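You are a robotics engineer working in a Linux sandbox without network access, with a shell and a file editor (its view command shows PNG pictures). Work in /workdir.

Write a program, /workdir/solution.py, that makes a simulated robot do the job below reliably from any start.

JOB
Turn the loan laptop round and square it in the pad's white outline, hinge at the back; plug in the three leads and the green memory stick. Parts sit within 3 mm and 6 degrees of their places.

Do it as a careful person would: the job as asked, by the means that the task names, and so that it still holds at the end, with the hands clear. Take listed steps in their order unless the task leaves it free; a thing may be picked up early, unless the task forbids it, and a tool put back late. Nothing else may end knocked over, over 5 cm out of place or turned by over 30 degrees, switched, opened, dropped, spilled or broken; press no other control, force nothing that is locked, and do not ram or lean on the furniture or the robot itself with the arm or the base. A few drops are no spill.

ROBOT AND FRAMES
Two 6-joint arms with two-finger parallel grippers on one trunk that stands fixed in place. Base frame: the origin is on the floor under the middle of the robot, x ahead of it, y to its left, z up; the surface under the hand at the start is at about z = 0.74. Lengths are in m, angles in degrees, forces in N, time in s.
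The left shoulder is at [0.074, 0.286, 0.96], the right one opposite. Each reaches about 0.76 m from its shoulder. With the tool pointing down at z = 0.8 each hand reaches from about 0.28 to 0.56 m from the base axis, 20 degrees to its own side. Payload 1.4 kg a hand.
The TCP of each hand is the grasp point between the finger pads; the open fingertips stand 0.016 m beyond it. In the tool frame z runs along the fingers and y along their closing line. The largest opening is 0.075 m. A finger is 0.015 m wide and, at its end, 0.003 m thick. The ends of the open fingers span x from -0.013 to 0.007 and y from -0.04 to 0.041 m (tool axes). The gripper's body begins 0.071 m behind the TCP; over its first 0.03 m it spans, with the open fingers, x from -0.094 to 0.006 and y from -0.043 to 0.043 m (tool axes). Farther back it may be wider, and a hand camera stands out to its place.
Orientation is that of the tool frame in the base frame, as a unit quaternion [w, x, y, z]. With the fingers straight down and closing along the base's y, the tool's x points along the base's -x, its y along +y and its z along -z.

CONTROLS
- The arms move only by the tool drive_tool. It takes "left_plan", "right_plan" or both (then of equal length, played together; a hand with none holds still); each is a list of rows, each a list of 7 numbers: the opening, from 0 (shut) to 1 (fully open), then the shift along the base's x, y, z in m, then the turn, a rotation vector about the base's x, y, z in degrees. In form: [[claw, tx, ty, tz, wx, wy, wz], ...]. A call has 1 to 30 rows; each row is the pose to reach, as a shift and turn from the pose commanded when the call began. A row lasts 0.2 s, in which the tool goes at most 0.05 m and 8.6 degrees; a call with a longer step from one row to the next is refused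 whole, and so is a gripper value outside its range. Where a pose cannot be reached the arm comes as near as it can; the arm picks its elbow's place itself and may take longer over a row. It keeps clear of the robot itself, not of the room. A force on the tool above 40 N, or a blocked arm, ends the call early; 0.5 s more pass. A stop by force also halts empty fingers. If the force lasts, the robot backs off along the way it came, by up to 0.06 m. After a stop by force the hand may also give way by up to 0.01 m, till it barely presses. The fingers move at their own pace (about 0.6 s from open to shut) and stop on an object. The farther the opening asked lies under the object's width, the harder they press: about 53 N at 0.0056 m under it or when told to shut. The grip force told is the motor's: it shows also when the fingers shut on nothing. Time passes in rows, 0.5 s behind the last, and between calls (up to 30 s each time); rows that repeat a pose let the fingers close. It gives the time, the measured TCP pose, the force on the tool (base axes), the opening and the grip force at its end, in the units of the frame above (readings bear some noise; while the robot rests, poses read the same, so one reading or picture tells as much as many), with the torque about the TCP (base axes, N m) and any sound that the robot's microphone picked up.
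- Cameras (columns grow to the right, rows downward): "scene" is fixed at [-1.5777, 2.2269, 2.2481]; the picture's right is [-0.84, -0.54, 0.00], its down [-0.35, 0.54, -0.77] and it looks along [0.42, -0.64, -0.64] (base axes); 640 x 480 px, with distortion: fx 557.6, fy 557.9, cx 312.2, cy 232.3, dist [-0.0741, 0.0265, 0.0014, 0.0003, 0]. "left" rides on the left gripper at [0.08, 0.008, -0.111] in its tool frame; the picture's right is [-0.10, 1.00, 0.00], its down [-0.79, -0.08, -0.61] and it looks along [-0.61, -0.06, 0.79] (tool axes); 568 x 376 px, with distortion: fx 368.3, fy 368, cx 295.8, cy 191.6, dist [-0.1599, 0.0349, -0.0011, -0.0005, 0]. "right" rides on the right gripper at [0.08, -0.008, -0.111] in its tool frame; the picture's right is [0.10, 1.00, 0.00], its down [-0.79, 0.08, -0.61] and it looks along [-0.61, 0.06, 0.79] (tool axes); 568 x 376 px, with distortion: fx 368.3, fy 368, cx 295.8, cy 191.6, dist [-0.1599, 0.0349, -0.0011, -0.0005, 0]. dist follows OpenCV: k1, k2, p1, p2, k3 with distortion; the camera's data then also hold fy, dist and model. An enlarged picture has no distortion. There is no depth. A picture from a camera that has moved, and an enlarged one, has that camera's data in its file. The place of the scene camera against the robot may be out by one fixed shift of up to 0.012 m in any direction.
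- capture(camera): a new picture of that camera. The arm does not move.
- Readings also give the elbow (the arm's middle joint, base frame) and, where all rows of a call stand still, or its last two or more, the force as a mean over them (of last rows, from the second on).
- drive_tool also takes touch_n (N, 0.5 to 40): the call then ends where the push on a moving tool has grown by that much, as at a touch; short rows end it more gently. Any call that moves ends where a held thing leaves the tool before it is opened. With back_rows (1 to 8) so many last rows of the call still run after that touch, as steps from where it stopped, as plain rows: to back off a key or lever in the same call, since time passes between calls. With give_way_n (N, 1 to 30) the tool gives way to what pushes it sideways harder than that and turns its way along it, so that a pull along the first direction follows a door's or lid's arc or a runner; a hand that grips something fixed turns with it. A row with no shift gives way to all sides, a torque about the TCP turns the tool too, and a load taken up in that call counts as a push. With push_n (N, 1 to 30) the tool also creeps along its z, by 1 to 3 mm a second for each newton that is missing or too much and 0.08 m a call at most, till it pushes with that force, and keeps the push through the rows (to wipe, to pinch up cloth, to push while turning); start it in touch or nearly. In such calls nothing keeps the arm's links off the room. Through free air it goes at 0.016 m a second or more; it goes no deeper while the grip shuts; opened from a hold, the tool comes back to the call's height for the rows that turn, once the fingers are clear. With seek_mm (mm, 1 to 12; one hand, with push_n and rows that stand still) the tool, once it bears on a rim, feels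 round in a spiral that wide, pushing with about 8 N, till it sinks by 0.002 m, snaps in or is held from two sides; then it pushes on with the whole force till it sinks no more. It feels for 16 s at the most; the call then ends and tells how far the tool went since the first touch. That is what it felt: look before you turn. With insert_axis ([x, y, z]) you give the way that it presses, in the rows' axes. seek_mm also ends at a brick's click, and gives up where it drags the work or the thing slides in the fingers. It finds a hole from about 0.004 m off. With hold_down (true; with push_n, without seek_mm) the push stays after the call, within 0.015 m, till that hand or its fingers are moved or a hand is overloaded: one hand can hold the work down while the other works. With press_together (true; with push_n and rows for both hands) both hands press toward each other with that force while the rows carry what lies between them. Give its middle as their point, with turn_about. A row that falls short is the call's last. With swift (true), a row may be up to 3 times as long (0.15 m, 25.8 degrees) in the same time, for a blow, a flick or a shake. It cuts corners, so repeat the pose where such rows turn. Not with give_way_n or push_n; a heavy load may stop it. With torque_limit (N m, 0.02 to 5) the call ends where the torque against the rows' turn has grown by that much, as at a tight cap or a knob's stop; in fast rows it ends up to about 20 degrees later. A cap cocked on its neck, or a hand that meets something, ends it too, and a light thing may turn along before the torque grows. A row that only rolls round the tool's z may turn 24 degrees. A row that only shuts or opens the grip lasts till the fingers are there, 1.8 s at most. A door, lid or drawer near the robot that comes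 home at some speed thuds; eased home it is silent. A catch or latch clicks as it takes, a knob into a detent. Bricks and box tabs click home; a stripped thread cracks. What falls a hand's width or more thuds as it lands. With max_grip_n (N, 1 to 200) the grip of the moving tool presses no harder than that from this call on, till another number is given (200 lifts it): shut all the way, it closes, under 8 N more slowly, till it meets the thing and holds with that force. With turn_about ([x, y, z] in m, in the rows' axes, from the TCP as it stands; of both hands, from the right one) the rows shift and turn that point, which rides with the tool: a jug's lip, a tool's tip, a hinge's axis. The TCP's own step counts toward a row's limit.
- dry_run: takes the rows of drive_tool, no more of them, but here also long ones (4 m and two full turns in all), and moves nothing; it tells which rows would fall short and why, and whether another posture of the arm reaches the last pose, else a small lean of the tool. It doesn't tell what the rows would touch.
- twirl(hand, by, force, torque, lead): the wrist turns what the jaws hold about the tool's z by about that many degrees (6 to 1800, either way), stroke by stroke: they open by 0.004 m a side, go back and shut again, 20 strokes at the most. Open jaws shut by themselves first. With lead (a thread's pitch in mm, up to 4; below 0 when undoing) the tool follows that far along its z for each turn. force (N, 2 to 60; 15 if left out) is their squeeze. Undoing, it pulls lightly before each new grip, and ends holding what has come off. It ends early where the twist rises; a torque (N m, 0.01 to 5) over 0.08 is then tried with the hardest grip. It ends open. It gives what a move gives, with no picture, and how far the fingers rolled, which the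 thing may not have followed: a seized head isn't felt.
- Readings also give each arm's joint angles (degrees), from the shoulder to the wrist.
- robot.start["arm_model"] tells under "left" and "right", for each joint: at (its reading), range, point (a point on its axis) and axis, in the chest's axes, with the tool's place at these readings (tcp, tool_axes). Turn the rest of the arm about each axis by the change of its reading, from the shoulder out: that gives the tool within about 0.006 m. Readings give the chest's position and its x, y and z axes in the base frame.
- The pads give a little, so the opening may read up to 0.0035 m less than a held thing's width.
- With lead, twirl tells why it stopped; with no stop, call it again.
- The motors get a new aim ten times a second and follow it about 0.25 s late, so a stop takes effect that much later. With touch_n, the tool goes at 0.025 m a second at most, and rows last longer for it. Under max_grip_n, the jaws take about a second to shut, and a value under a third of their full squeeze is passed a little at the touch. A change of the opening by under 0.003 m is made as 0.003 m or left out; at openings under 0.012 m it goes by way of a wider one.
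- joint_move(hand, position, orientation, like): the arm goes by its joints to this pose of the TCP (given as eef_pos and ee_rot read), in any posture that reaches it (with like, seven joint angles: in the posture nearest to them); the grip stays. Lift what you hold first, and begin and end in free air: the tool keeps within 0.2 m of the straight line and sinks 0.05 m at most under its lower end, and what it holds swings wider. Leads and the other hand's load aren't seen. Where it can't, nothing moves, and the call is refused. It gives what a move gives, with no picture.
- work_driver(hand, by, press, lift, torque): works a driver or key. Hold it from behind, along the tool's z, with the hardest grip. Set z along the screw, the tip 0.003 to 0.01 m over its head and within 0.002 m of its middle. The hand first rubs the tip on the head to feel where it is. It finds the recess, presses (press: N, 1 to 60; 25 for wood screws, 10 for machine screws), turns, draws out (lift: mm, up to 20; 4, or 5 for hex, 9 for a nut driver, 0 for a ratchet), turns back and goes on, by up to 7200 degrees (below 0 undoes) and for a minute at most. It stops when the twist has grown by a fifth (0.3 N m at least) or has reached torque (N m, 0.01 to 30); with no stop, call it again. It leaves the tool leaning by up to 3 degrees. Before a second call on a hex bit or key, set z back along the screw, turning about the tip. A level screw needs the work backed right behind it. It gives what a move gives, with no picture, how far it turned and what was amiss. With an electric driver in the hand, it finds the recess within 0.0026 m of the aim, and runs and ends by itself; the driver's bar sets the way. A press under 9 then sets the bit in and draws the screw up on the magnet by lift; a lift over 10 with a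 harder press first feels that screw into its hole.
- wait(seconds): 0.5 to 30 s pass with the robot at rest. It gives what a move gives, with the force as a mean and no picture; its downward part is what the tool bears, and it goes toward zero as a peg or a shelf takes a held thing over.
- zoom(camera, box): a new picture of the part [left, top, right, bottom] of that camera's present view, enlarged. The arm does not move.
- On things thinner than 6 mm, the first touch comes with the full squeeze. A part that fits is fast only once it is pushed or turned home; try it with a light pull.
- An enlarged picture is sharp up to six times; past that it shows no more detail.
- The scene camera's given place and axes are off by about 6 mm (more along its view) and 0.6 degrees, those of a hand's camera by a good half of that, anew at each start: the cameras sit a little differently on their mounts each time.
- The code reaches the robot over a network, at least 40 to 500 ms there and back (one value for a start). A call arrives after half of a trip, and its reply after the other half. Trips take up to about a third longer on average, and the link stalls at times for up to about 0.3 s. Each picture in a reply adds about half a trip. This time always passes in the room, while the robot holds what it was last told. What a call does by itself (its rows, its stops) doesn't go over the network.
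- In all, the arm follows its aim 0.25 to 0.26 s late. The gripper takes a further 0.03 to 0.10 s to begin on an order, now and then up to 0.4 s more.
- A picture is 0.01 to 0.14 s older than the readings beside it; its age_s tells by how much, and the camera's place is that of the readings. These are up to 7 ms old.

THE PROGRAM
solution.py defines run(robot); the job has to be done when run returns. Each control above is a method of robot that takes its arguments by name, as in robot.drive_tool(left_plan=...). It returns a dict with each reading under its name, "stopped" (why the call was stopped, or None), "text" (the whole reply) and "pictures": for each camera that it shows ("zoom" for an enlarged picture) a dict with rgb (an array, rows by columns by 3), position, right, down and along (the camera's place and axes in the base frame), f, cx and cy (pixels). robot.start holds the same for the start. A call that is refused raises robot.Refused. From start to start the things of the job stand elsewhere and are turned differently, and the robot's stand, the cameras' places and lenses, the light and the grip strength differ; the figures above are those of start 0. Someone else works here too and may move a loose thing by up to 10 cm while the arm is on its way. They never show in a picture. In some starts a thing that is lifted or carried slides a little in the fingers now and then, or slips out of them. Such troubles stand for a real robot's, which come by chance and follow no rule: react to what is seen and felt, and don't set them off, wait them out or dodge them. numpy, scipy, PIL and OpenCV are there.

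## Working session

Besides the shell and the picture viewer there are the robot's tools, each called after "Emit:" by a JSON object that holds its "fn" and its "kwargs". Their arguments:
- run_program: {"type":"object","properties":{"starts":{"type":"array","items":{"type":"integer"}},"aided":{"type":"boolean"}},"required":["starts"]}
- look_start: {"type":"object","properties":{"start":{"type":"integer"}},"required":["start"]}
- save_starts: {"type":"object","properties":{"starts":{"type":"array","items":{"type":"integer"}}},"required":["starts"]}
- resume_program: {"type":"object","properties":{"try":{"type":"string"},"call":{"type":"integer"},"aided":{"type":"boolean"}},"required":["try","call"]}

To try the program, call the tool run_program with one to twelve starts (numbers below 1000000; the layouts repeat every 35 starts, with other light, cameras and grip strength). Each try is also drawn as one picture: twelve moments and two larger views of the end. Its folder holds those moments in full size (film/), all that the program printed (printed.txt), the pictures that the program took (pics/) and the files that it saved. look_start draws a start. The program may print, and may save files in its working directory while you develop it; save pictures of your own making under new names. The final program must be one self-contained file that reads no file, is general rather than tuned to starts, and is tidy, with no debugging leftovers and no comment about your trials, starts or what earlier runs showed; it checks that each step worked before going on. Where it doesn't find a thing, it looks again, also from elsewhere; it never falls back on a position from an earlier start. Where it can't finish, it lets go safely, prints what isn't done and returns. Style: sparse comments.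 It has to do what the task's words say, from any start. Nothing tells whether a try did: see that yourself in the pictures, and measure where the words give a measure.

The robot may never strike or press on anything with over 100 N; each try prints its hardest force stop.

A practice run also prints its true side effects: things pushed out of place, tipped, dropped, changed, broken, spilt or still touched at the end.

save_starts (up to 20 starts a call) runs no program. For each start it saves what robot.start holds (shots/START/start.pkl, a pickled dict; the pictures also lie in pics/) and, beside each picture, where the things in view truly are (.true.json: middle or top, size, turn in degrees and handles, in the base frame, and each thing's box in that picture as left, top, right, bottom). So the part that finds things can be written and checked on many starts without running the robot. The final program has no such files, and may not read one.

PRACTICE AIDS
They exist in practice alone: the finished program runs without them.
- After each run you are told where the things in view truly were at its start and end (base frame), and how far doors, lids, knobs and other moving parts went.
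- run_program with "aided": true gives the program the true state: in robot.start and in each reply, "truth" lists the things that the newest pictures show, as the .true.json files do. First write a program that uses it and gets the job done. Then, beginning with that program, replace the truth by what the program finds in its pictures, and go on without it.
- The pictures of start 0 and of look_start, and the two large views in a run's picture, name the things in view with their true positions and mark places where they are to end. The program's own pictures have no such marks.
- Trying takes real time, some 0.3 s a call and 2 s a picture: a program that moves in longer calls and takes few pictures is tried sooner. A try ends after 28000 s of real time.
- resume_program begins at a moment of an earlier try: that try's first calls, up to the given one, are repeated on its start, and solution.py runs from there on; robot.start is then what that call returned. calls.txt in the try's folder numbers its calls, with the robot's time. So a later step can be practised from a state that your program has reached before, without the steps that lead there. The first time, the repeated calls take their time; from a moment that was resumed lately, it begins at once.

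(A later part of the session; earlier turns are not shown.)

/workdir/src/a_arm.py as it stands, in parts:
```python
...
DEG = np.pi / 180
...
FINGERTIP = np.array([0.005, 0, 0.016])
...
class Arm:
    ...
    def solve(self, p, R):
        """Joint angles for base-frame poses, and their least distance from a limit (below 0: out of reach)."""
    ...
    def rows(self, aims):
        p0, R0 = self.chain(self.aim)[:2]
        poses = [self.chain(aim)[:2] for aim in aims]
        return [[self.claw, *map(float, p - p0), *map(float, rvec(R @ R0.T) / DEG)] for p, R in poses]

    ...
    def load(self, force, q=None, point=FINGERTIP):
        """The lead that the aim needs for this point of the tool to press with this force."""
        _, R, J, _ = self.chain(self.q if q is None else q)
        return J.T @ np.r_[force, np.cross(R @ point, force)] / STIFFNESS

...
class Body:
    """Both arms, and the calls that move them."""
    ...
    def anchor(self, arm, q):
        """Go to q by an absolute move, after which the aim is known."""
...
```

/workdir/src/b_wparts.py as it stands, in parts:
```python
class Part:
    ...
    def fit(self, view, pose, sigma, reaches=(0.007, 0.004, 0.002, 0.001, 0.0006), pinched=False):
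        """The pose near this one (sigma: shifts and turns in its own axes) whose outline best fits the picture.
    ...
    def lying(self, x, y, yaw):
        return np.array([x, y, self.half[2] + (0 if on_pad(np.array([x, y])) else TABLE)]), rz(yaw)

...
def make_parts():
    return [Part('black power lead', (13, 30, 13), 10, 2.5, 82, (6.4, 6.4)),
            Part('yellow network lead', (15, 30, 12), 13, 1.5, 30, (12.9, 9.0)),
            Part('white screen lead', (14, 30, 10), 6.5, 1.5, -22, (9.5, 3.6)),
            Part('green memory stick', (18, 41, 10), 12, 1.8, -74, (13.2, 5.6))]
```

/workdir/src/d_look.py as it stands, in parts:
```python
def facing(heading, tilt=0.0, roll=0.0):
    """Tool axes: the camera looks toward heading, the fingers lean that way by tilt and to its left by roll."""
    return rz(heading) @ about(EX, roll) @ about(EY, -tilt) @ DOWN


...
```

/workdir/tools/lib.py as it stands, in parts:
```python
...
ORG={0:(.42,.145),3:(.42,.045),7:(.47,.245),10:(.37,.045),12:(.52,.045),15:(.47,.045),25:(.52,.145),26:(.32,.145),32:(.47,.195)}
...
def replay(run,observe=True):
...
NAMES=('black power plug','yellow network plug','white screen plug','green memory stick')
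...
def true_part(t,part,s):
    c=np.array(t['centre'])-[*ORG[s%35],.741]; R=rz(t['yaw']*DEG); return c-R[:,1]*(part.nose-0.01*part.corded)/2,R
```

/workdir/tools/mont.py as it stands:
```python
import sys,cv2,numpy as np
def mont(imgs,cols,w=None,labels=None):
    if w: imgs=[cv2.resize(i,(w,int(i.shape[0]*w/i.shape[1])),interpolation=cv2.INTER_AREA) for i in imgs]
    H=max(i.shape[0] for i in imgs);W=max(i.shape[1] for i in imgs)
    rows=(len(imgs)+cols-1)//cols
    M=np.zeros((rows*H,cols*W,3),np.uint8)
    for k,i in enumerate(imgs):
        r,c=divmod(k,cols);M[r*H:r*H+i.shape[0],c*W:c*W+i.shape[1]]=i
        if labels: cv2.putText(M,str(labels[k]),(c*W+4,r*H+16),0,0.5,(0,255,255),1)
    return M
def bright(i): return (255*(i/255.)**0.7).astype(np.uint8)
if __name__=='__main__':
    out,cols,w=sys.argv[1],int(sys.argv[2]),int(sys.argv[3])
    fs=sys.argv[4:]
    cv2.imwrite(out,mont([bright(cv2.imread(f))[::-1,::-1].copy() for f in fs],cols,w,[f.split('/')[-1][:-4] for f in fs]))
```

```bash
cd /workdir && cat runs/022_start18/printed.txt | cut -c1-200; cat tools/e14.py; cat > /tmp/k.py <<'E'
import pickle
L=pickle.load(open('/workdir/runs/021_start18/log.pkl','rb'))
for n,kw,r in L:
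    ks=[k for k in r if 'sound' in k or 'heard' in k]
    if ks: print(n,ks,[r[k] for k in ks]); last=r
print([k for k in last]); print(last['text'])
E
./py /tmp/k.py
```

```text
== offset 0 4
[0.3 2.1 4.4]
2 [0.1 2.6 4.9] [-1.6 -3.4  0.7] [ 0.4  2.  -0.5] [-20.6 169.3   5.1] []
5 [0.  3.4 5. ] [-3.  -6.5  0.4] [-0.7  2.2  0. ] [-20.5 169.    4.9] []
9 [0.2 4.9 5.7] [  0.  -11.2   1.6] [-0.1  7.7  1.8] [-20.3 167.9   4.7] []
14 [0.4 6.4 6.2] [ -3.3 -16.2   2.6] [ 0.  10.5  2. ] [-19.8 166.8   4.6] []
20 [0.3 8.2 7.1] [ -2.  -22.3   1. ] [-0.2 15.7  4.9] [-19.7 165.4   4. ] []
27 [ 0.4 10.5  8. ] [ -3.1 -28.    0.9] [ 0.4 21.4  7.7] [-19.6 163.8   3.8] []
relaxed [0.3 2.5 4.7] [-0.1 -1.  -0.9]
     fit 218 white 1.0 [-0.  -0.4 -0. ] [ 0.1 -0.   0. ]
end 218 nose [-0.   1.8  4.2] [ -22.  -180.5   14.9] (array([ -21. , -183.3,   16. ]), 0.0, 90) 1 1 lap (array([-0., -0.]), 0.0) [ 0.9  0.5 -4.1]
back [ -2.2 -10.9   1.1]
== offset 5 0
[ 4.3  1.6 -0.3]
2 [4.6 2.1 0. ] [-0.8 -3.8  0.1] [0.5 1.6 0.7] [-20.6 169.4   5. ] []
5 [4.4 3.  0.7] [-0.9 -6.1  0.3] [0.7 3.2 1. ] [-20.3 169.    4.8] []
9 [4.7 4.1 1. ] [ -1.8 -10.3   1.6] [1.1 7.1 4.1] [-20.1 168.1   4.5] []
14 [4.5 5.7 1.6] [ -2.5 -15.8   1.1] [-0.2 11.4  4.9] [-19.6 167.    4.4] []
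20 [4.6 7.4 2.3] [ -2.6 -21.7   1.4] [-1.9 16.7  6. ] [-19.7 165.7   4. ] []
27 [4.9 9.8 3.3] [ -1.1 -29.4   0.9] [-0.3 23.1  8.6] [-19.3 163.9   3.8] []
relaxed [4.5 1.7 0.1] [ 0.5 -0.1 -0.7]
     fit 233 white 1.0 [ 0.  -0.6 -0. ] [ 0.1  0.  -0. ]
end 233 nose [4.9 1.8 0.2] [ -17.4 -180.7   10.8] (array([ -17. , -183.3,   11. ]), -1.0, 90) 1 1 lap (array([-0., -0.]), 0.0) [ 0.7  0.5 -4.7]
back [ 2.1 -9.5 -2. ]
== offset 0 -4
[-1.1  1.3 -3.8]
2 [-0.8  2.  -3.3] [-1.4 -2.9  0.8] [0.2 1.9 0.7] [-20.7 169.5   5. ] []
5 [-0.8  3.  -3.3] [-3.2 -7.2  1.4] [0.1 2.6 0. ] [-20.3 169.1   4.8] []
9 [-0.9  4.  -2.7] [ -1.8 -10.3   0.5] [1.3 6.4 3.6] [-20.  168.1   4.6] []
14 [-0.6  5.8 -1.9] [ -1.5 -15.6   0.5] [ 0.9 10.8  3.7] [-20.  166.8   4.1] []
20 [-0.6  7.5 -1.2] [ -2.6 -22.4   0.9] [ 0.  15.5  4.7] [-19.7 165.5   4. ] []
27 [-0.3  9.8 -0.3] [ -4. -30.   1.] [-0.7 22.7  6. ] [-19.2 164.    3.6] []
relaxed [-0.9  1.9 -3.5] [-1.4 -2.   0.5]
     fit 248 white 1.0 [-0.  -0.4 -0. ] [ 0.1 -0.   0. ]
end 248 nose [-0.9  2.  -3.6] [ -23.  -180.4    7.1] (array([ -22. , -183.3,    8. ]), 0.0, 90) 1 1 lap (array([-0., -0.]), 0.0) [ 0.8  0.5 -5.1]
back [-0.7 -7.8 -5.5]
== offset 0 2.5
[0.1 1.6 2.7]
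2 [-0.   2.4  3. ] [-0.3 -2.2  0.8] [0.7 1.  0.5] [-20.6 169.7   4.8] []
5 [0.1 3.1 3.3] [-0.8 -6.1  0.4] [ 0.4  2.5 -0.2] [-20.6 169.    4.6] []
9 [-0.1  4.3  3.6] [ -1.5 -11.2   0.6] [1.5 6.5 2.5] [-20.4 168.1   4.4] []
14 [0.1 5.7 4.4] [ -1.4 -15.1   1.3] [-0.6 10.   2.9] [-19.7 167.    4.1] []
20 [0.2 7.5 5.1] [ -2.9 -22.5   2.2] [ 0.  16.1  5.1] [-19.6 165.6   3.9] []
27 [0.7 9.6 6. ] [ -3.4 -28.1   2.3] [-1.2 22.6  7.8] [-19.5 163.7   3.7] []
relaxed [0.2 1.7 2.7] [-0.3 -1.8  0.9]
     fit 263 white 1.0 [0.  0.1 0. ] [ 0.2 -0.   0. ]
end 263 nose [-0.2  1.5  2.6] [ -22.1 -180.2   13.4] (array([ -21. , -183.3,   14. ]), 0.0, 90) 1 1 lap (array([-0., -0.]), 0.0) [ 0.9  0.6 -4. ]
back [-0.3 -9.1 -0.2]
== offset 3.5 0
[5.  1.3 0.6]
2 [4.5 1.9 0.8] [-0.5 -2.8  0.1] [1.  1.8 0.4] [-20.4 169.5   5.1] []
5 [4.5 3.1 1. ] [-0.2 -7.2  0.3] [-0.5  2.6 -0.4] [-20.2 169.1   4.8] []
9 [4.5 4.2 1.7] [ -2.  -10.1   0.1] [-0.4  5.7  0.2] [-20.2 168.1   4.4] []
14 [4.7 5.6 2.2] [ -1.4 -15.1   1.5] [-0.4 11.   4.1] [-20.1 166.8   4.1] []
20 [4.8 7.4 3.3] [ -1.8 -21.3   0.2] [-1.1 16.4  5.6] [-19.8 165.6   3.9] []
27 [5.3 9.7 3.9] [ -0.9 -27.7   0.3] [ 0.9 23.  12. ] [-19.4 163.9   3.5] []
relaxed [4.8 1.7 0.4] [-0.5 -1.6 -0.4]
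     fit 278 white 1.0 [0.  0.1 0. ] [ 0.2 -0.  -0. ]
end 278 nose [5.2 1.8 0.5] [ -17.1 -179.9   11.2] (array([ -16. , -183.3,   12. ]), -1.0, 90) 1 1 lap (array([-0., -0.]), 0.0) [ 0.7  0.5 -4.9]
back [  2.4 -10.8  -3.8]
== offset 0 -2.5
[ 1.4  1.  -0.8]
2 [ 1.1  2.  -0.5] [ 1.4 -0.7  1.7] [0.7 0.6 0.4] [-20.8 169.7   4.7] []
5 [ 1.2  3.1 -0.4] [ 0.2 -6.8  2.6] [ 1.1  3.1 -0.5] [-20.7 169.1   4.4] []
9 [1.4 4.2 0.1] [ -0.3 -11.    1.7] [0.6 5.7 1.9] [-20.1 168.1   4.2] []
14 [1.6 5.7 0.8] [ -2.5 -16.6   2.3] [ 0.3 11.8  2.2] [-19.9 167.2   4. ] []
20 [1.6 7.7 1.7] [ -3.8 -23.1   2.6] [-0.3 15.8  4.7] [-19.7 165.3   3.7] []
27 [2.  9.7 2.6] [ -3.6 -31.6   2.4] [ 1.6 23.9  7.9] [-19.2 163.8   3.4] []
relaxed [ 1.5  1.9 -0.9] [-0.4 -1.8  0.2]
     fit 293 white 1.0 [0.  0.2 0. ] [ 0.2 -0.   0. ]
end 293 nose [ 1.2  1.7 -0.9] [ -21.  -179.9    9.7] (array([ -20. , -183.3,   11. ]), -1.0, 90) 1 1 lap (array([ 1., -0.]), 0.0) [ 0.8  0.6 -3.7]
back [ 0.8 -9.5 -5.7]
== offset 2.5 0
[ 1.   0.2 -0.8]
2 [2.7 1.8 0.8] [ 0.4 -1.5  0.5] [0.6 2.1 0.6] [-20.8 169.6   4.9] []
5 [2.3 2.8 0.9] [-0.7 -5.5  0. ] [0.8 2.4 1.1] [-20.5 169.1   4.8] []
9 [2.4 4.2 1.4] [ -2.7 -10.7   0.9] [0.1 6.7 0. ] [-20.1 168.3   4.2] []
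14 [2.2 5.3 1.8] [ -3.5 -15.7   0.8] [ 0.2 11.8  1.8] [-19.8 166.9   4.2] []
20 [2.4 7.4 2.6] [ -3.1 -24.    2.6] [-0.7 17.1  3.9] [-19.6 165.3   3.8] []
27 [2.9 9.7 3.7] [ -2.9 -30.    0.7] [-1.7 21.9  7.4] [-19.5 163.9   3.4] []
relaxed [2.6 1.6 0.4] [ 0.3 -1.1  0.4]
     fit 308 white 1.0 [0.  0.2 0. ] [ 0.2  0.  -0. ]
end 308 nose [2.7 1.5 0.4] [ -19.4 -180.1   11. ] (array([ -19. , -183.3,   12. ]), -1.0, 90) 1 1 lap (array([ 1., -0.]), 0.0) [ 0.8  0.6 -4. ]
back [ -0.5 -11.3  -4. ]
== offset 0 -1.5
[ 0.3  0.9 -1.1]
2 [ 0.5  1.4 -0.3] [-0.4 -2.5  0.5] [0.9 1.9 0.3] [-20.9 169.5   4.6] []
5 [ 0.3  3.3 -0.3] [ 0.  -3.8 -1.3] [0.3 3.1 0.8] [-20.4 169.1   4.6] []
9 [-0.1  6.1  0.2] [-2.2 -8.5  0.7] [0.3 7.4 1.9] [-20.1 168.2   4.2] []
14 [-0.3 11.6  1. ] [ -1.7 -15.3   1.2] [ 0.7 12.5  4.1] [-19.8 166.9   3.9] ['snap']
def go(robot):
    b, w, e, x = restore(robot, '/workdir/runs/021_start18/snap_before_white.pkl'); A = b.right; L = b.left; g = Plugger(Pusher(e)); trace_fits(robot)
    g.braced = x['braced']; part = w.parts[2]
    def state(tag):
        v = g.look(part); gr = part.grasp; g.refit(part, v, np.array([0.0001, 0.002, 0.0004, 1*DEG, 0.1*DEG, 0.1*DEG]), 0.001); part.grasp = gr
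        print(tag, robot.n, 'nose', mm(g.nose(part)), mm(part.pose[0]), tru(robot, w, part), int(v.sound), len(v.ports), 'lap', lapt(robot, w), mm(w.laptop))
    for dx, dz in ((0, 4), (5, 0), (0, -4), (0, 2.5), (3.5, 0), (0, -2.5), (2.5, 0), (0, -1.5), (0, 0)):
        o = np.array([dx, 0, dz])/1000; print('== offset', dx, dz)
        for y in (-0.005, -0.003, -0.001, 0.001, 0.003):
            g.creep(g.presenting(part, o+y*EY))
        print(mm(g.nose(part)))
        for F in (2, 5, 9, 14, 20, 27):
            y = g.nose(part)[1]; q = g.presenting(part, o+(y+0.001)*EY); a, l = g.squeeze(part, F, q)
            b.play({A: A.ramp(a+A.lead(q, q-A.q), 3), L: L.ramp(l, 3)}, 2)
            print(F, mm(g.nose(part)), A.force, L.force, mm(w.tip(L)), sounds(b))
            if sounds(b): return
        a, l = g.squeeze(part, 0, A.q); b.play({A: A.ramp(a, 5), L: L.ramp(l, 5)}, 2); print('relaxed', mm(g.nose(part)), A.force)
        w.expect_laptop(w.laptop, 0.001); state('end')
        g.creep(g.presenting(part, o-0.008*EY)); print('back', mm(g.nose(part)))
drive_tool ['heard'] ['snap']
drive_tool ['heard'] ['snap']
drive_tool ['heard'] ['snap']
['stopped', 'text', 'clock', 'left_eef_pos', 'left_ee_rot', 'left_wrist_force', 'left_mean force', 'left_torque', 'left_finger_gap', 'left_gripper_force', 'left_joint angles', 'left_elbow', 'right_eef_pos', 'right_ee_rot', 'right_wrist_force', 'right_mean force', 'right_torque', 'right_finger_gap', 'right_gripper_force', 'right_joint angles', 'right_elbow', "left joints allow a turn about the tool's z of", "right joints allow a turn about the tool's z of", 'chest position', 'chest axes', 'heard', 'truth', 'pictures']
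clock: 327.6
left_eef_pos: [0.3553, 0.3091, 0.7644]
left_ee_rot: [-0.022, 0.01, 0.993, 0.113]
left_wrist_force: [-1.2, 9.7, 2.6]
left_mean force: [-0.72, 9.18, 2.17]
left_torque: [-0.02, -0.01, -0.05]
left_finger_gap: 0.0
left_gripper_force: 42.2
left_joint angles: [4.8, 35.3, 0.0, 113.2, 35.0, 102.8, 4.1]
left_elbow: [0.2319, 0.2859, 1.1761]
right_eef_pos: [0.3485, -0.0342, 0.7648]
right_ee_rot: [-0.183, 0.691, -0.673, -0.191]
right_wrist_force: [-1.1, -12.6, 0.5]
right_mean force: [-1.77, -12.17, -0.72]
right_torque: [-0.17, 0.03, 0.03]
right_finger_gap: 0.013
right_gripper_force: 54.9
right_joint angles: [37.0, 33.0, 0.0, 116.6, 11.6, 65.2, -50.4]
right_elbow: [0.1911, -0.2009, 1.1809]
left joints allow a turn about the tool's z of: [130.0, -110.0]
right joints allow a turn about the tool's z of: [170.0, -60.0]
chest position: [0.0, 0.0001, 0.9599]
chest axes: [[1.0, 0.0, 0.0], [0.0, 1.0, 0.0], [0.0, 0.0, 1.0]]
heard: snap
```

```bash
cd /workdir && ls shots | tr '\n' ' '; ls shots/18 shots/18/pics; cat > tools/t_parts.py <<'E'
from lib import *
for s in range(35):
    T={}
    for f in glob.glob(f'/workdir/shots/{s}/pics/*.true.json'):
        d=json.load(open(f)); d=d if isinstance(d,list) else d.get('things',d)
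        for t in d: T[t['name']]=t
    o=np.array([*ORG[s],.741]); row=[]
    for n,p in zip(NAMES,make_parts()):
        if n in T:
            c,R=true_part(T[n],p,s); b=c+o; row.append(f'{b[0]*1000:4.0f},{b[1]*1000:4.0f} ({c[0]*1000:4.0f},{c[1]*1000:4.0f}) {T[n]["yaw"]:4.0f}')
        else: row.append('-')
    print(f'{s:2d}',ORG[s],' | '.join(row))
print(list(T))
E
./py tools/t_parts.py
```

```text
0 1 10 11 12 13 14 15 16 17 18 19 2 20 21 22 23 24 25 26 27 28 29 3 30 31 32 33 34 4 5 6 7 8 9 shots/18:
pics
start.pkl

shots/18/pics:
000_left.json
000_left.png
000_left.true.json
000_right.json
000_right.png
000_right.true.json
000_scene.json
000_scene.png
000_scene.true.json
 0 (0.42, 0.145)  568,-190 ( 148,-335)    2 |  502,-154 (  82,-299)    6 |  408,-198 ( -12,-343)    5 |  299,-216 (-121,-361)    7
 1 (0.37, 0.195)  472,-124 ( 102,-319)    1 |  382, -87 (  12,-282)   -7 |  347, -88 ( -23,-283)    1 |  268,-132 (-102,-327)  -12
 2 (0.37, 0.195)  467,-106 (  97,-301)   -4 |  429,-139 (  59,-334)    4 |  373,-141 (   3,-336)    6 |  306,-189 ( -64,-384)  -34
 3 (0.42, 0.045)  524,-237 ( 104,-282)   -6 |  484,-298 (  64,-343)   -8 |  380,-253 ( -40,-298)   -2 |  277,-268 (-143,-313)    4
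 4 (0.37, 0.145)  511,-140 ( 141,-285)    6 |  407,-202 (  37,-347)   -2 |  358,-150 ( -12,-295)    0 |  290,-172 ( -80,-317)  -13
 5 (0.37, 0.195)  485,-106 ( 115,-301)   -6 |  423,-120 (  53,-315)    6 |  374,-109 (   4,-304)   -8 | -
 6 (0.37, 0.245)  503, -87 ( 133,-332)   -1 |  398, -77 (  28,-322)   -6 |  348, -28 ( -22,-273)    0 |  303, -98 ( -67,-343)   22
 7 (0.47, 0.245)  624, -51 ( 154,-296)    4 |  479, -37 (   9,-282)   -8 |  427, -74 ( -43,-319)   -6 |  387,-133 ( -83,-378)   20
 8 (0.37, 0.245)  485, -36 ( 115,-281)   -3 |  437, -52 (  67,-297)    6 |  370, -38 (  -0,-283)    2 |  263, -47 (-107,-292)   29
 9 (0.37, 0.195)  484, -77 ( 114,-272)   -8 |  422,-121 (  52,-316)   -3 |  369, -94 (  -1,-289)   -3 |  225,-158 (-145,-353)   29
10 (0.37, 0.045)  479,-269 ( 109,-314)    7 |  436,-302 (  66,-347)    7 |  343,-297 ( -27,-342)    6 |  232,-246 (-138,-291)  -16
11 (0.47, 0.095)  578,-205 ( 108,-300)   -5 |  538,-236 (  68,-331)    5 |  468,-219 (  -2,-314)    1 |  358,-272 (-112,-367)  -14
12 (0.52, 0.045)  674,-258 ( 154,-303)    0 |  536,-250 (  16,-295)   -2 |  489,-279 ( -31,-324)    4 |  394,-256 (-126,-301)  -16
13 (0.47, 0.145) - |  519,-155 (  49,-300)    3 |  455,-200 ( -15,-345)   -6 |  287,-175 (-183,-320)   12
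14 (0.37, 0.195)  507, -88 ( 137,-283)   -1 |  436,-136 (  66,-331)   -8 |  385, -74 (  15,-269)   -6 |  300,-160 ( -70,-355)   35
15 (0.47, 0.045)  611,-268 ( 141,-313)    2 |  516,-241 (  46,-286)    4 |  445,-283 ( -25,-328)   -1 |  386,-236 ( -84,-281)   32
16 (0.37, 0.095) - |  440,-225 (  70,-320)   -3 |  372,-248 (   2,-343)    4 |  218,-225 (-152,-320)   11
17 (0.42, 0.195)  572, -86 ( 152,-281)    8 |  447,-111 (  27,-306)    0 |  369,-127 ( -51,-322)    7 |  311,-155 (-109,-350)  -25
18 (0.37, 0.145)  493,-189 ( 123,-334)   -2 |  422,-132 (  52,-276)    0 |  349,-137 ( -21,-282)    7 | -
19 (0.47, 0.095)  625,-232 ( 155,-327)    7 |  527,-236 (  57,-331)    0 |  462,-189 (  -8,-284)    2 |  329,-181 (-141,-276)   -1
20 (0.42, 0.145)  567,-177 ( 147,-322)   -7 |  429,-159 (   9,-304)   -6 |  381,-195 ( -39,-340)    6 |  289,-203 (-131,-348)   23
21 (0.42, 0.245)  556, -78 ( 136,-323)    4 |  430, -74 (  10,-319)    6 | - | -
22 (0.37, 0.145)  456,-172 (  86,-317)    2 |  388,-193 (  18,-338)   -7 |  345,-127 ( -25,-272)    8 |  298,-225 ( -72,-370)  -28
23 (0.37, 0.095)  492,-237 ( 122,-332)   -1 |  396,-213 (  26,-308)    4 |  328,-206 ( -42,-301)   -5 |  233,-185 (-137,-280)  -35
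24 (0.37, 0.245)  462, -92 (  92,-337)   -3 |  419, -53 (  49,-298)   -4 | - | -
25 (0.52, 0.145)  606,-157 (  86,-302)    0 |  569,-158 (  49,-303)    5 |  501,-174 ( -19,-319)    4 |  409,-191 (-111,-336)  -16
26 (0.32, 0.145)  415,-174 (  95,-319)    5 |  337,-190 (  17,-335)   -5 |  282,-133 ( -38,-278)   -8 |  254,-210 ( -66,-355)    6
27 (0.47, 0.145)  617,-129 ( 147,-274)   -2 |  483,-190 (  13,-335)   -4 |  448,-148 ( -22,-293)    1 |  411,-154 ( -59,-299)    4
28 (0.42, 0.245)  505, -78 (  85,-323)   -6 |  468, -55 (  48,-300)   -4 |  405, -41 ( -15,-286)    7 |  267, -75 (-153,-320)    9
29 (0.47, 0.145)  565,-156 (  95,-301)    0 |  506,-170 (  36,-315)    5 |  470,-182 (  -0,-327)    1 |  409,-148 ( -61,-293)   -8
30 (0.37, 0.195)  489,-143 ( 119,-338)   -7 |  426,-147 (  56,-342)   -2 |  335,-138 ( -35,-333)    2 |  263,-173 (-107,-368)  -24
31 (0.37, 0.145)  507,-164 ( 137,-309)    5 |  401,-134 (  31,-279)   -8 |  342,-132 ( -28,-277)    3 |  250,-169 (-120,-314)   21
32 (0.47, 0.195)  605,-101 ( 135,-296)    3 |  536, -96 (  66,-291)    8 |  449,-123 ( -21,-318)    7 |  358,-134 (-112,-329)  -33
33 (0.42, 0.195)  504,-103 (  84,-298)    6 |  432,-129 (  12,-324)   -3 |  391,-106 ( -29,-301)    4 | -
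34 (0.42, 0.145)  532,-129 ( 112,-274)    5 |  478,-183 (  58,-328)    0 |  383,-128 ( -37,-273)    1 |  305,-159 (-115,-304)   11
['loan laptop', 'black power plug', 'yellow network plug', 'white screen plug', 'green memory stick', 'loan laptop lid', 'white screen lead']
```

```bash
cd /workdir && cat > tools/e15.py <<'E'
def go(robot):
    b = Body(robot); A = b.right
    b.anchor(A, A.solve(np.array([0.28, -0.2, 0.85]), facing(90*DEG, 20*DEG))[0])
    def ok(x, y, z, R, say=False):
        qs = [A.solve(np.array([xx, y, zz])-R@FINGERTIP, R) for xx, zz in ((x, z+0.035), (x, z))]
        if min(m for _, m in qs) < 0: return None
        r = robot.dry_run(right_plan=A.rows([q for q, _ in qs]))
        if say: print('   ', r['text'][:400].replace('\n', ' | '))
        return 'every row is in reach' in r
    first = True
    for y in (-0.165, -0.06):
      for yaw, tilt, roll in ((33, 30, 0), (33, 15, 0), (33, 45, 0), (33, 30, 15), (33, 30, -15), (0, 30, 0), (-30, 30, 0), (-30, 15, 0), (-30, 30, -15)):
        R = facing((90+yaw)*DEG, tilt*DEG, roll*DEG); lo, hi = 0.12, 0.28
        for _ in range(6):
            mid = (lo+hi)/2
            if ok(mid, y, 0.735, R): hi = mid
            else: lo = mid
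        print(y, yaw, tilt, roll, 'min x', round(hi, 3), 'why', ok(lo, y, 0.735, R, True), A.solve(np.array([hi, y, 0.735])-R@FINGERTIP, R)[0]/DEG)
    print(A.limits/DEG)
E
./build tools/dbg.py tools/e15.py
```

```text
(no output)
```

Emit:
{"fn": "run_program", "kwargs": {"starts": [18]}}

```text
start 18: the program ran to its end; ended at 40 s after 126 calls; force stops 0; side effects: none; picture: runs/023_start18/film.png
truly, at the start (base frame, m): loan laptop middle [0.415, 0.28, 0.751], turned -95.0 degrees; black power plug middle [0.493, -0.189, 0.746], turned -2.0 degrees; yellow network plug middle [0.422, -0.13, 0.746], turned 0.0 degrees; white screen plug middle [0.349, -0.139, 0.745], turned 7.0 degrees; white screen lead middle [0.495, -0.3, 0.743]; yellow network lead middle [0.537, -0.251, 0.743]; loan laptop lid middle [0.414, 0.281, 0.764], turned to -0.0 degrees (shut 0.0, open 110.0); black power lead middle [0.586, -0.23, 0.743]
truly, at the end (base frame, m): loan laptop middle [0.415, 0.28, 0.751], turned -95.0 degrees; black power plug middle [0.493, -0.189, 0.746], turned -2.0 degrees; yellow network plug middle [0.422, -0.13, 0.746], turned 0.0 degrees; white screen plug middle [0.349, -0.139, 0.745], turned 7.0 degrees; green memory stick middle [0.204, -0.16, 0.745], turned 33.0 degrees; white screen lead middle [0.495, -0.3, 0.743]; yellow network lead middle [0.537, -0.251, 0.743]; loan laptop lid middle [0.414, 0.281, 0.764], turned to -0.0 degrees (shut 0.0, open 110.0); black power lead middle [0.586, -0.23, 0.743]
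truly, parts that move: loan laptop lid turns from 0 (shut) to 110 (open) degrees: -0 at the start, -0 to -0 on the way, -0 at the end
 with the tool turned by [3.0, 14.0, 3.0] degrees about the base axes)
-0.06 33 15 0 min x 0.258 why False [ 50.6  28.2 126.2  21.   75.7 -71.9]
    right hand would fall short: row 2 (row 2: the arm would meet the robot's body; short by 0.01 m and 0.0 degrees; no clear posture reaches the last pose from here; it does with the tool turned by [-13.0, 1.0, 8.0] degrees about the base axes)
-0.06 33 45 0 min x 0.228 why False [ 36.3  28.1 136.5  12.1  45.1 -85.3]
    right hand would fall short: row 2 (row 2: the arm would meet the robot's body; short by 0.009 m and 0.0 degrees; no clear posture reaches the last pose from here; it does with the tool turned by [-5.0, 12.0, 7.0] degrees about the base axes)
-0.06 33 30 15 min x 0.218 why False [ 45.1  33.8 120.6  33.4  57.6 -76.1]
    right hand would fall short: row 1, 2 (row 1: the arm would meet the robot's body; short by 0.004 m and 1.0 degrees; no clear posture reaches the last pose from here; it does with the tool turned by [-9.0, 10.0, 7.0] degrees about the base axes)
-0.06 33 30 -15 min x 0.265 why False [ 42.1  21.8 144.7  -6.2  62.7 -80.1]
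    right hand would fall short: row 1, 2 (row 1: the arm would meet the robot's body; short by 0.006 m and 0.0 degrees; no clear posture reaches the last pose from here; it does with the tool turned by [-11.0, 9.0, 5.0] degrees about the base axes)
-0.06 0 30 0 min x 0.228 why False [ 48.8  19.4 146.8  -9.7  70.8 -37.2]
    right hand would fall short: row 2 (row 2: the arm would meet the robot's body; short by 0.014 m and 0.0 degrees; no clear posture reaches the last pose from here; it does with the tool turned by [-13.0, 8.0, 0.0] degrees about the base axes)
-0.06 -30 30 0 min x 0.242 why False [ 51.4  19.3 148.8 -17.8  85.7  -7.5]
    right hand would fall short: row 1, 2 (row 1: the arm would meet the robot's body; short by 0.005 m and 1.0 degrees; no clear posture reaches the last pose from here; it does with the tool turned by [-4.0, 14.0, 3.0] degrees about the base axes)
-0.06 -30 15 0 min x 0.23 why False [ 54.7  24.2 134.    6.8  88.6  -5.1]
    right hand would fall short: row 1, 2 (row 1: the arm would meet the robot's body; short by 0.003 m and 1.0 degrees; no clear posture reaches the last pose from here; it does with the tool turned by [-13.0, 7.0, -4.0] degrees about the base axes)
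-0.06 -30 30 -15 min x 0.26 why False [ 58.7  21.8 147.9 -20.9 102.3  -8.8]
[[-148.  173.]
 [ -88.  118.]
 [   2.  175.]
 [ -88.   88.]
 [   2.  178.]
 [-118.  118.]]
```

```bash
cd /workdir && grep -v "^    " runs/023_start18/printed.txt; grep "^    " runs/023_start18/printed.txt | head -3
```

```text
-0.165 33 30 0 min x 0.242 why False [  24.2   19.5  143.9   21.6   60.4 -100.1]
-0.165 33 15 0 min x 0.258 why False [ 34.4  18.3 142.9  18.4  75.  -88.6]
-0.165 33 45 0 min x 0.228 why False [  14.3   26.6  141.3   29.9   47.9 -115.6]
-0.165 33 30 15 min x 0.218 why False [ 28.2  27.2 134.2  36.3  61.4 -95.3]
-0.165 33 30 -15 min x 0.265 why False [  19.6   15.5  153.9    3.7   57.4 -105.4]
-0.165 0 30 0 min x 0.23 why False [ 26.9  10.7 159.   -4.3  63.5 -59.6]
-0.165 -30 30 0 min x 0.242 why False [ 30.4   9.4 164.2 -20.3  75.7 -26.2]
-0.165 -30 15 0 min x 0.23 why False [ 38.5  12.9 152.4   0.8  84.5 -20.9]
-0.165 -30 30 -15 min x 0.26 why False [ 40.8  12.3 167.4 -32.8  92.7 -24. ]
-0.06 33 30 0 min x 0.242 why False [ 43.6  25.9 132.7  15.3  60.6 -77.8]
-0.06 33 15 0 min x 0.258 why False [ 50.6  28.2 126.2  21.   75.7 -71.9]
-0.06 33 45 0 min x 0.228 why False [ 36.3  28.1 136.5  12.1  45.1 -85.3]
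-0.06 33 30 15 min x 0.218 why False [ 45.1  33.8 120.6  33.4  57.6 -76.1]
-0.06 33 30 -15 min x 0.265 why False [ 42.1  21.8 144.7  -6.2  62.7 -80.1]
-0.06 0 30 0 min x 0.228 why False [ 48.8  19.4 146.8  -9.7  70.8 -37.2]
-0.06 -30 30 0 min x 0.242 why False [ 51.4  19.3 148.8 -17.8  85.7  -7.5]
-0.06 -30 15 0 min x 0.23 why False [ 54.7  24.2 134.    6.8  88.6  -5.1]
-0.06 -30 30 -15 min x 0.26 why False [ 58.7  21.8 147.9 -20.9 102.3  -8.8]
[[-148.  173.]
 [ -88.  118.]
 [   2.  175.]
 [ -88.   88.]
 [   2.  178.]
 [-118.  118.]]
    right hand would fall short: row 2 (row 2: the arm would meet the robot's body; short by 0.02 m and 0.0 degrees; no clear posture reaches the last pose from here; it does with the tool turned by [-7.0, 11.0, 7.0] degrees about the base axes)
    right hand would fall short: row 2 (row 2: the arm would meet the robot's body; short by 0.036 m and 0.0 degrees; no clear posture reaches the last pose from here; it does with the tool turned by [-8.0, 12.0, 4.0] degrees about the base axes)
    right hand would fall short: row 2 (row 2: the arm would meet the robot's body; short by 0.01 m and 0.0 degrees; no clear posture reaches the last pose from here; it does with the tool turned by [-13.0, 1.0, 7.0] degrees about the base axes)
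```

View /workdir/runs/021_start18/fits0.png

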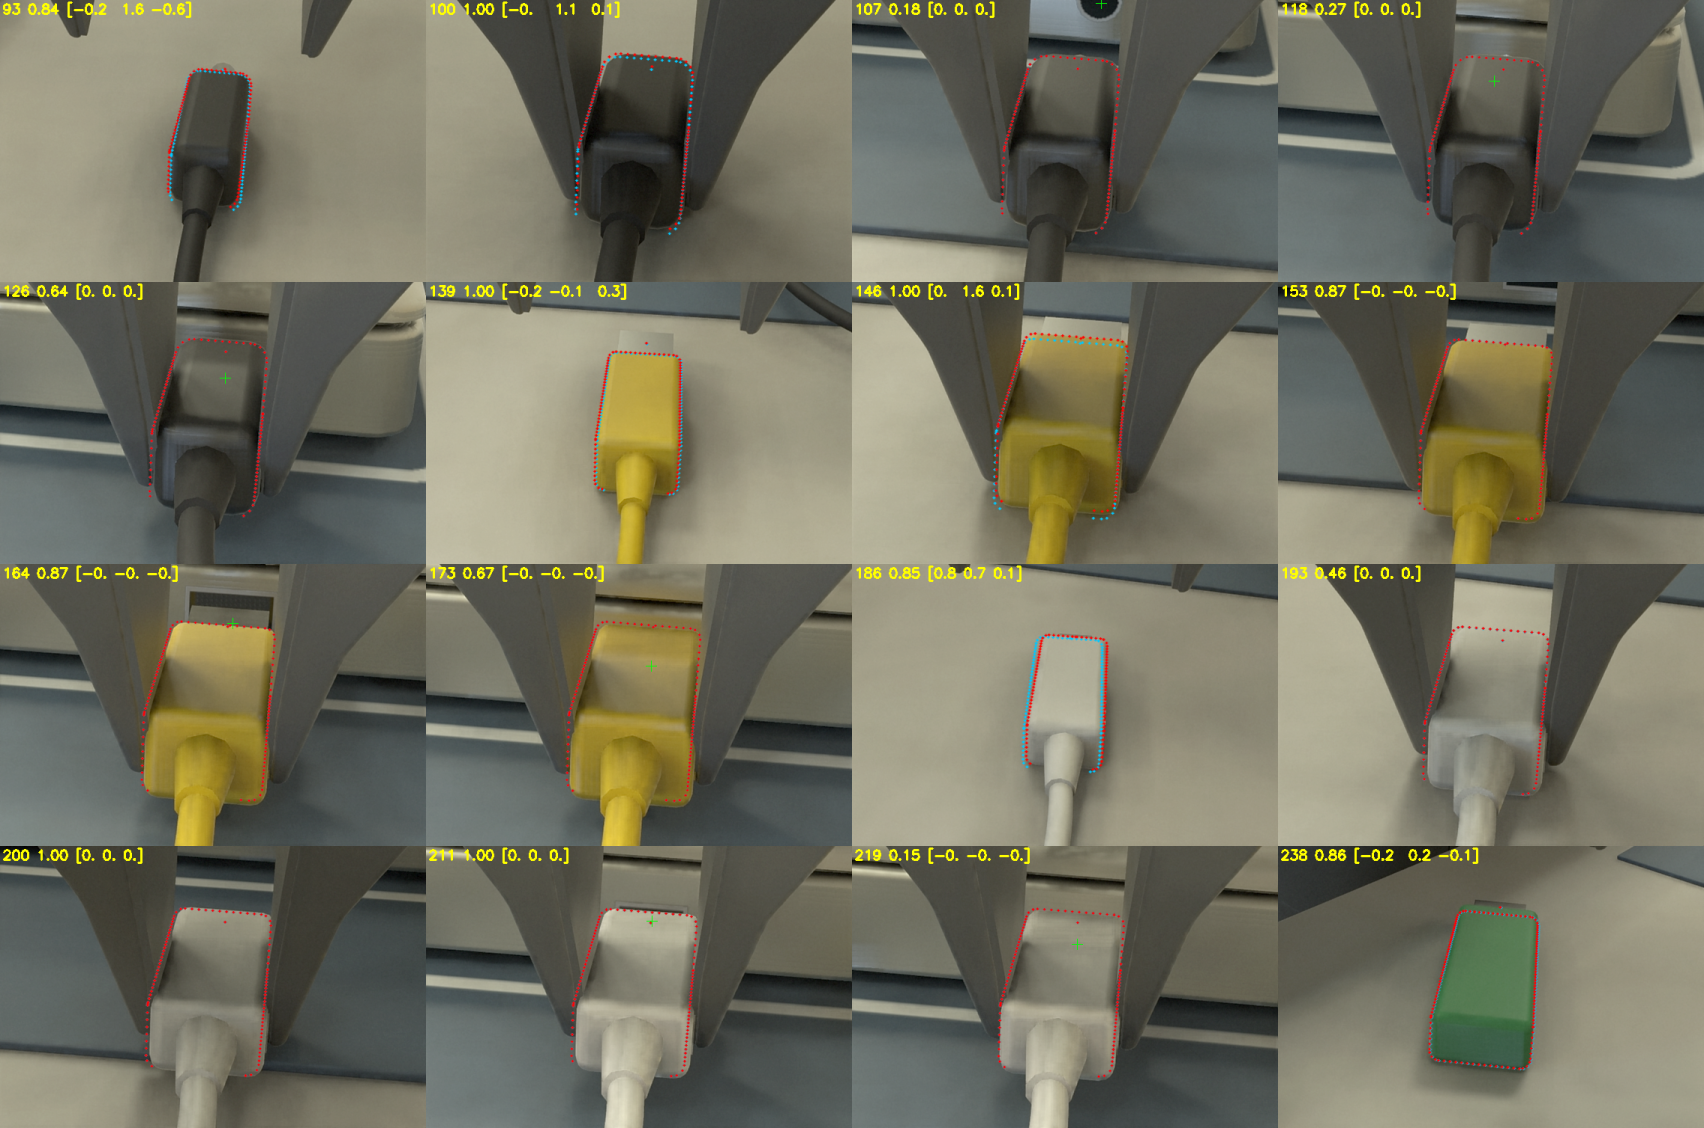

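```bash
cd /workdir && python3 - <<'E'
import json
d=json.load(open('shots/0/pics/000_scene.true.json'))
for t in d if isinstance(d,list) else d['things']: print(t)
E
cat > /tmp/k.py <<'E'
from lib import *
ims=[]
for i,name,kw,r,v,b,w in replay('021'):
    if i in(232,237,238) and v is not None:
        ims.append((i,name,v)); print(i,name)
        if name=='zoom': cv2.imwrite('/workdir/view/z.png',cv2.resize(bright(v.rgb[::-1,::-1,::-1]),None,fx=2,fy=2))
        part=w.parts[3]
        for L in (39,41,43,45):
            part.half[1]=L/2000
            pose,sh=part.fit(v,part.lying(-0.1635,-0.309,33*DEG),part.LYING); print(L,round(sh,2),pose[0]*1000)
E
./py /tmp/k.py
```

```text
{'name': 'loan laptop', 'centre': [0.475, 0.093, 0.751], 'size': [0.323, 0.221, 0.019], 'yaw': 67.0, 'tilt': 0, 'foot_top_z': [0.741, 0.76], 'box': [178, 102, 235, 119]}
{'name': 'black power plug', 'centre': [0.568, -0.19, 0.746], 'size': [0.013, 0.013, 0.05], 'yaw': 2.0, 'tilt': 90, 'foot_top_z': [0.74, 0.753]}
{'name': 'yellow network plug', 'centre': [0.502, -0.153, 0.746], 'size': [0.015, 0.012, 0.053], 'yaw': 6.0, 'tilt': 90, 'foot_top_z': [0.74, 0.752]}
{'name': 'white screen plug', 'centre': [0.408, -0.2, 0.745], 'size': [0.014, 0.01, 0.046], 'yaw': 5.0, 'tilt': 90, 'foot_top_z': [0.74, 0.75]}
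{'name': 'green memory stick', 'centre': [0.298, -0.21, 0.745], 'size': [0.018, 0.01, 0.053], 'yaw': 7.0, 'tilt': 90, 'foot_top_z': [0.74, 0.75]}
{'name': 'loan laptop lid', 'centre': [0.476, 0.093, 0.764], 'handles': [[0.576, 0.05, 0.763]], 'moves': 'turns', 'axis': [-0.39, -0.92, 0.0], 'pivot': [0.378, 0.134, 0.76], 'now': -0.0, 'shut_open': [0.0, 110.0], 'box': [178, 86, 236, 116]}
{'name': 'white screen lead', 'centre': [0.552, -0.334, 0.743], 'corners': [[0.445, -0.357, 0.742], [0.761, -0.283, 0.752], [0.761, -0.283, 0.752], [0.41, -0.221, 0.745]], 'top_z': 0.752, 'box': [216, 68, 263, 86]}
{'name': 'yellow network lead', 'centre': [0.604, -0.27, 0.743], 'corners': [[0.521, -0.286, 0.742], [0.761, -0.235, 0.752], [0.761, -0.235, 0.752], [0.505, -0.178, 0.746]], 'top_z': 0.752}
{'name': 'black power lead', 'centre': [0.648, -0.235, 0.743], 'corners': [[0.569, -0.213, 0.746], [0.588, -0.278, 0.742], [0.761, -0.187, 0.752], [0.761, -0.187, 0.752]], 'top_z': 0.752, 'box': [206, 73, 236, 80]}
232 capture
39 0.77 [-163.2 -310.4    4. ]
41 0.81 [-165.  -307.7    4. ]
43 1.0 [-164.3 -308.7    4.5]
45 0.8 [-163.9 -309.4    4. ]
237 capture
39 0.85 [-162.6 -308.8    3.6]
41 0.87 [-163.1 -307.9    3.6]
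43 1.0 [-163.6 -307.1    3.8]
45 1.0 [-164.4 -306.1    3.3]
238 zoom
39 0.85 [-162.8 -308.8    3.6]
41 0.86 [-163.3 -308.     3.6]
43 1.0 [-163.8 -307.2    3.9]
45 1.0 [-164.5 -306.2    3.4]
```

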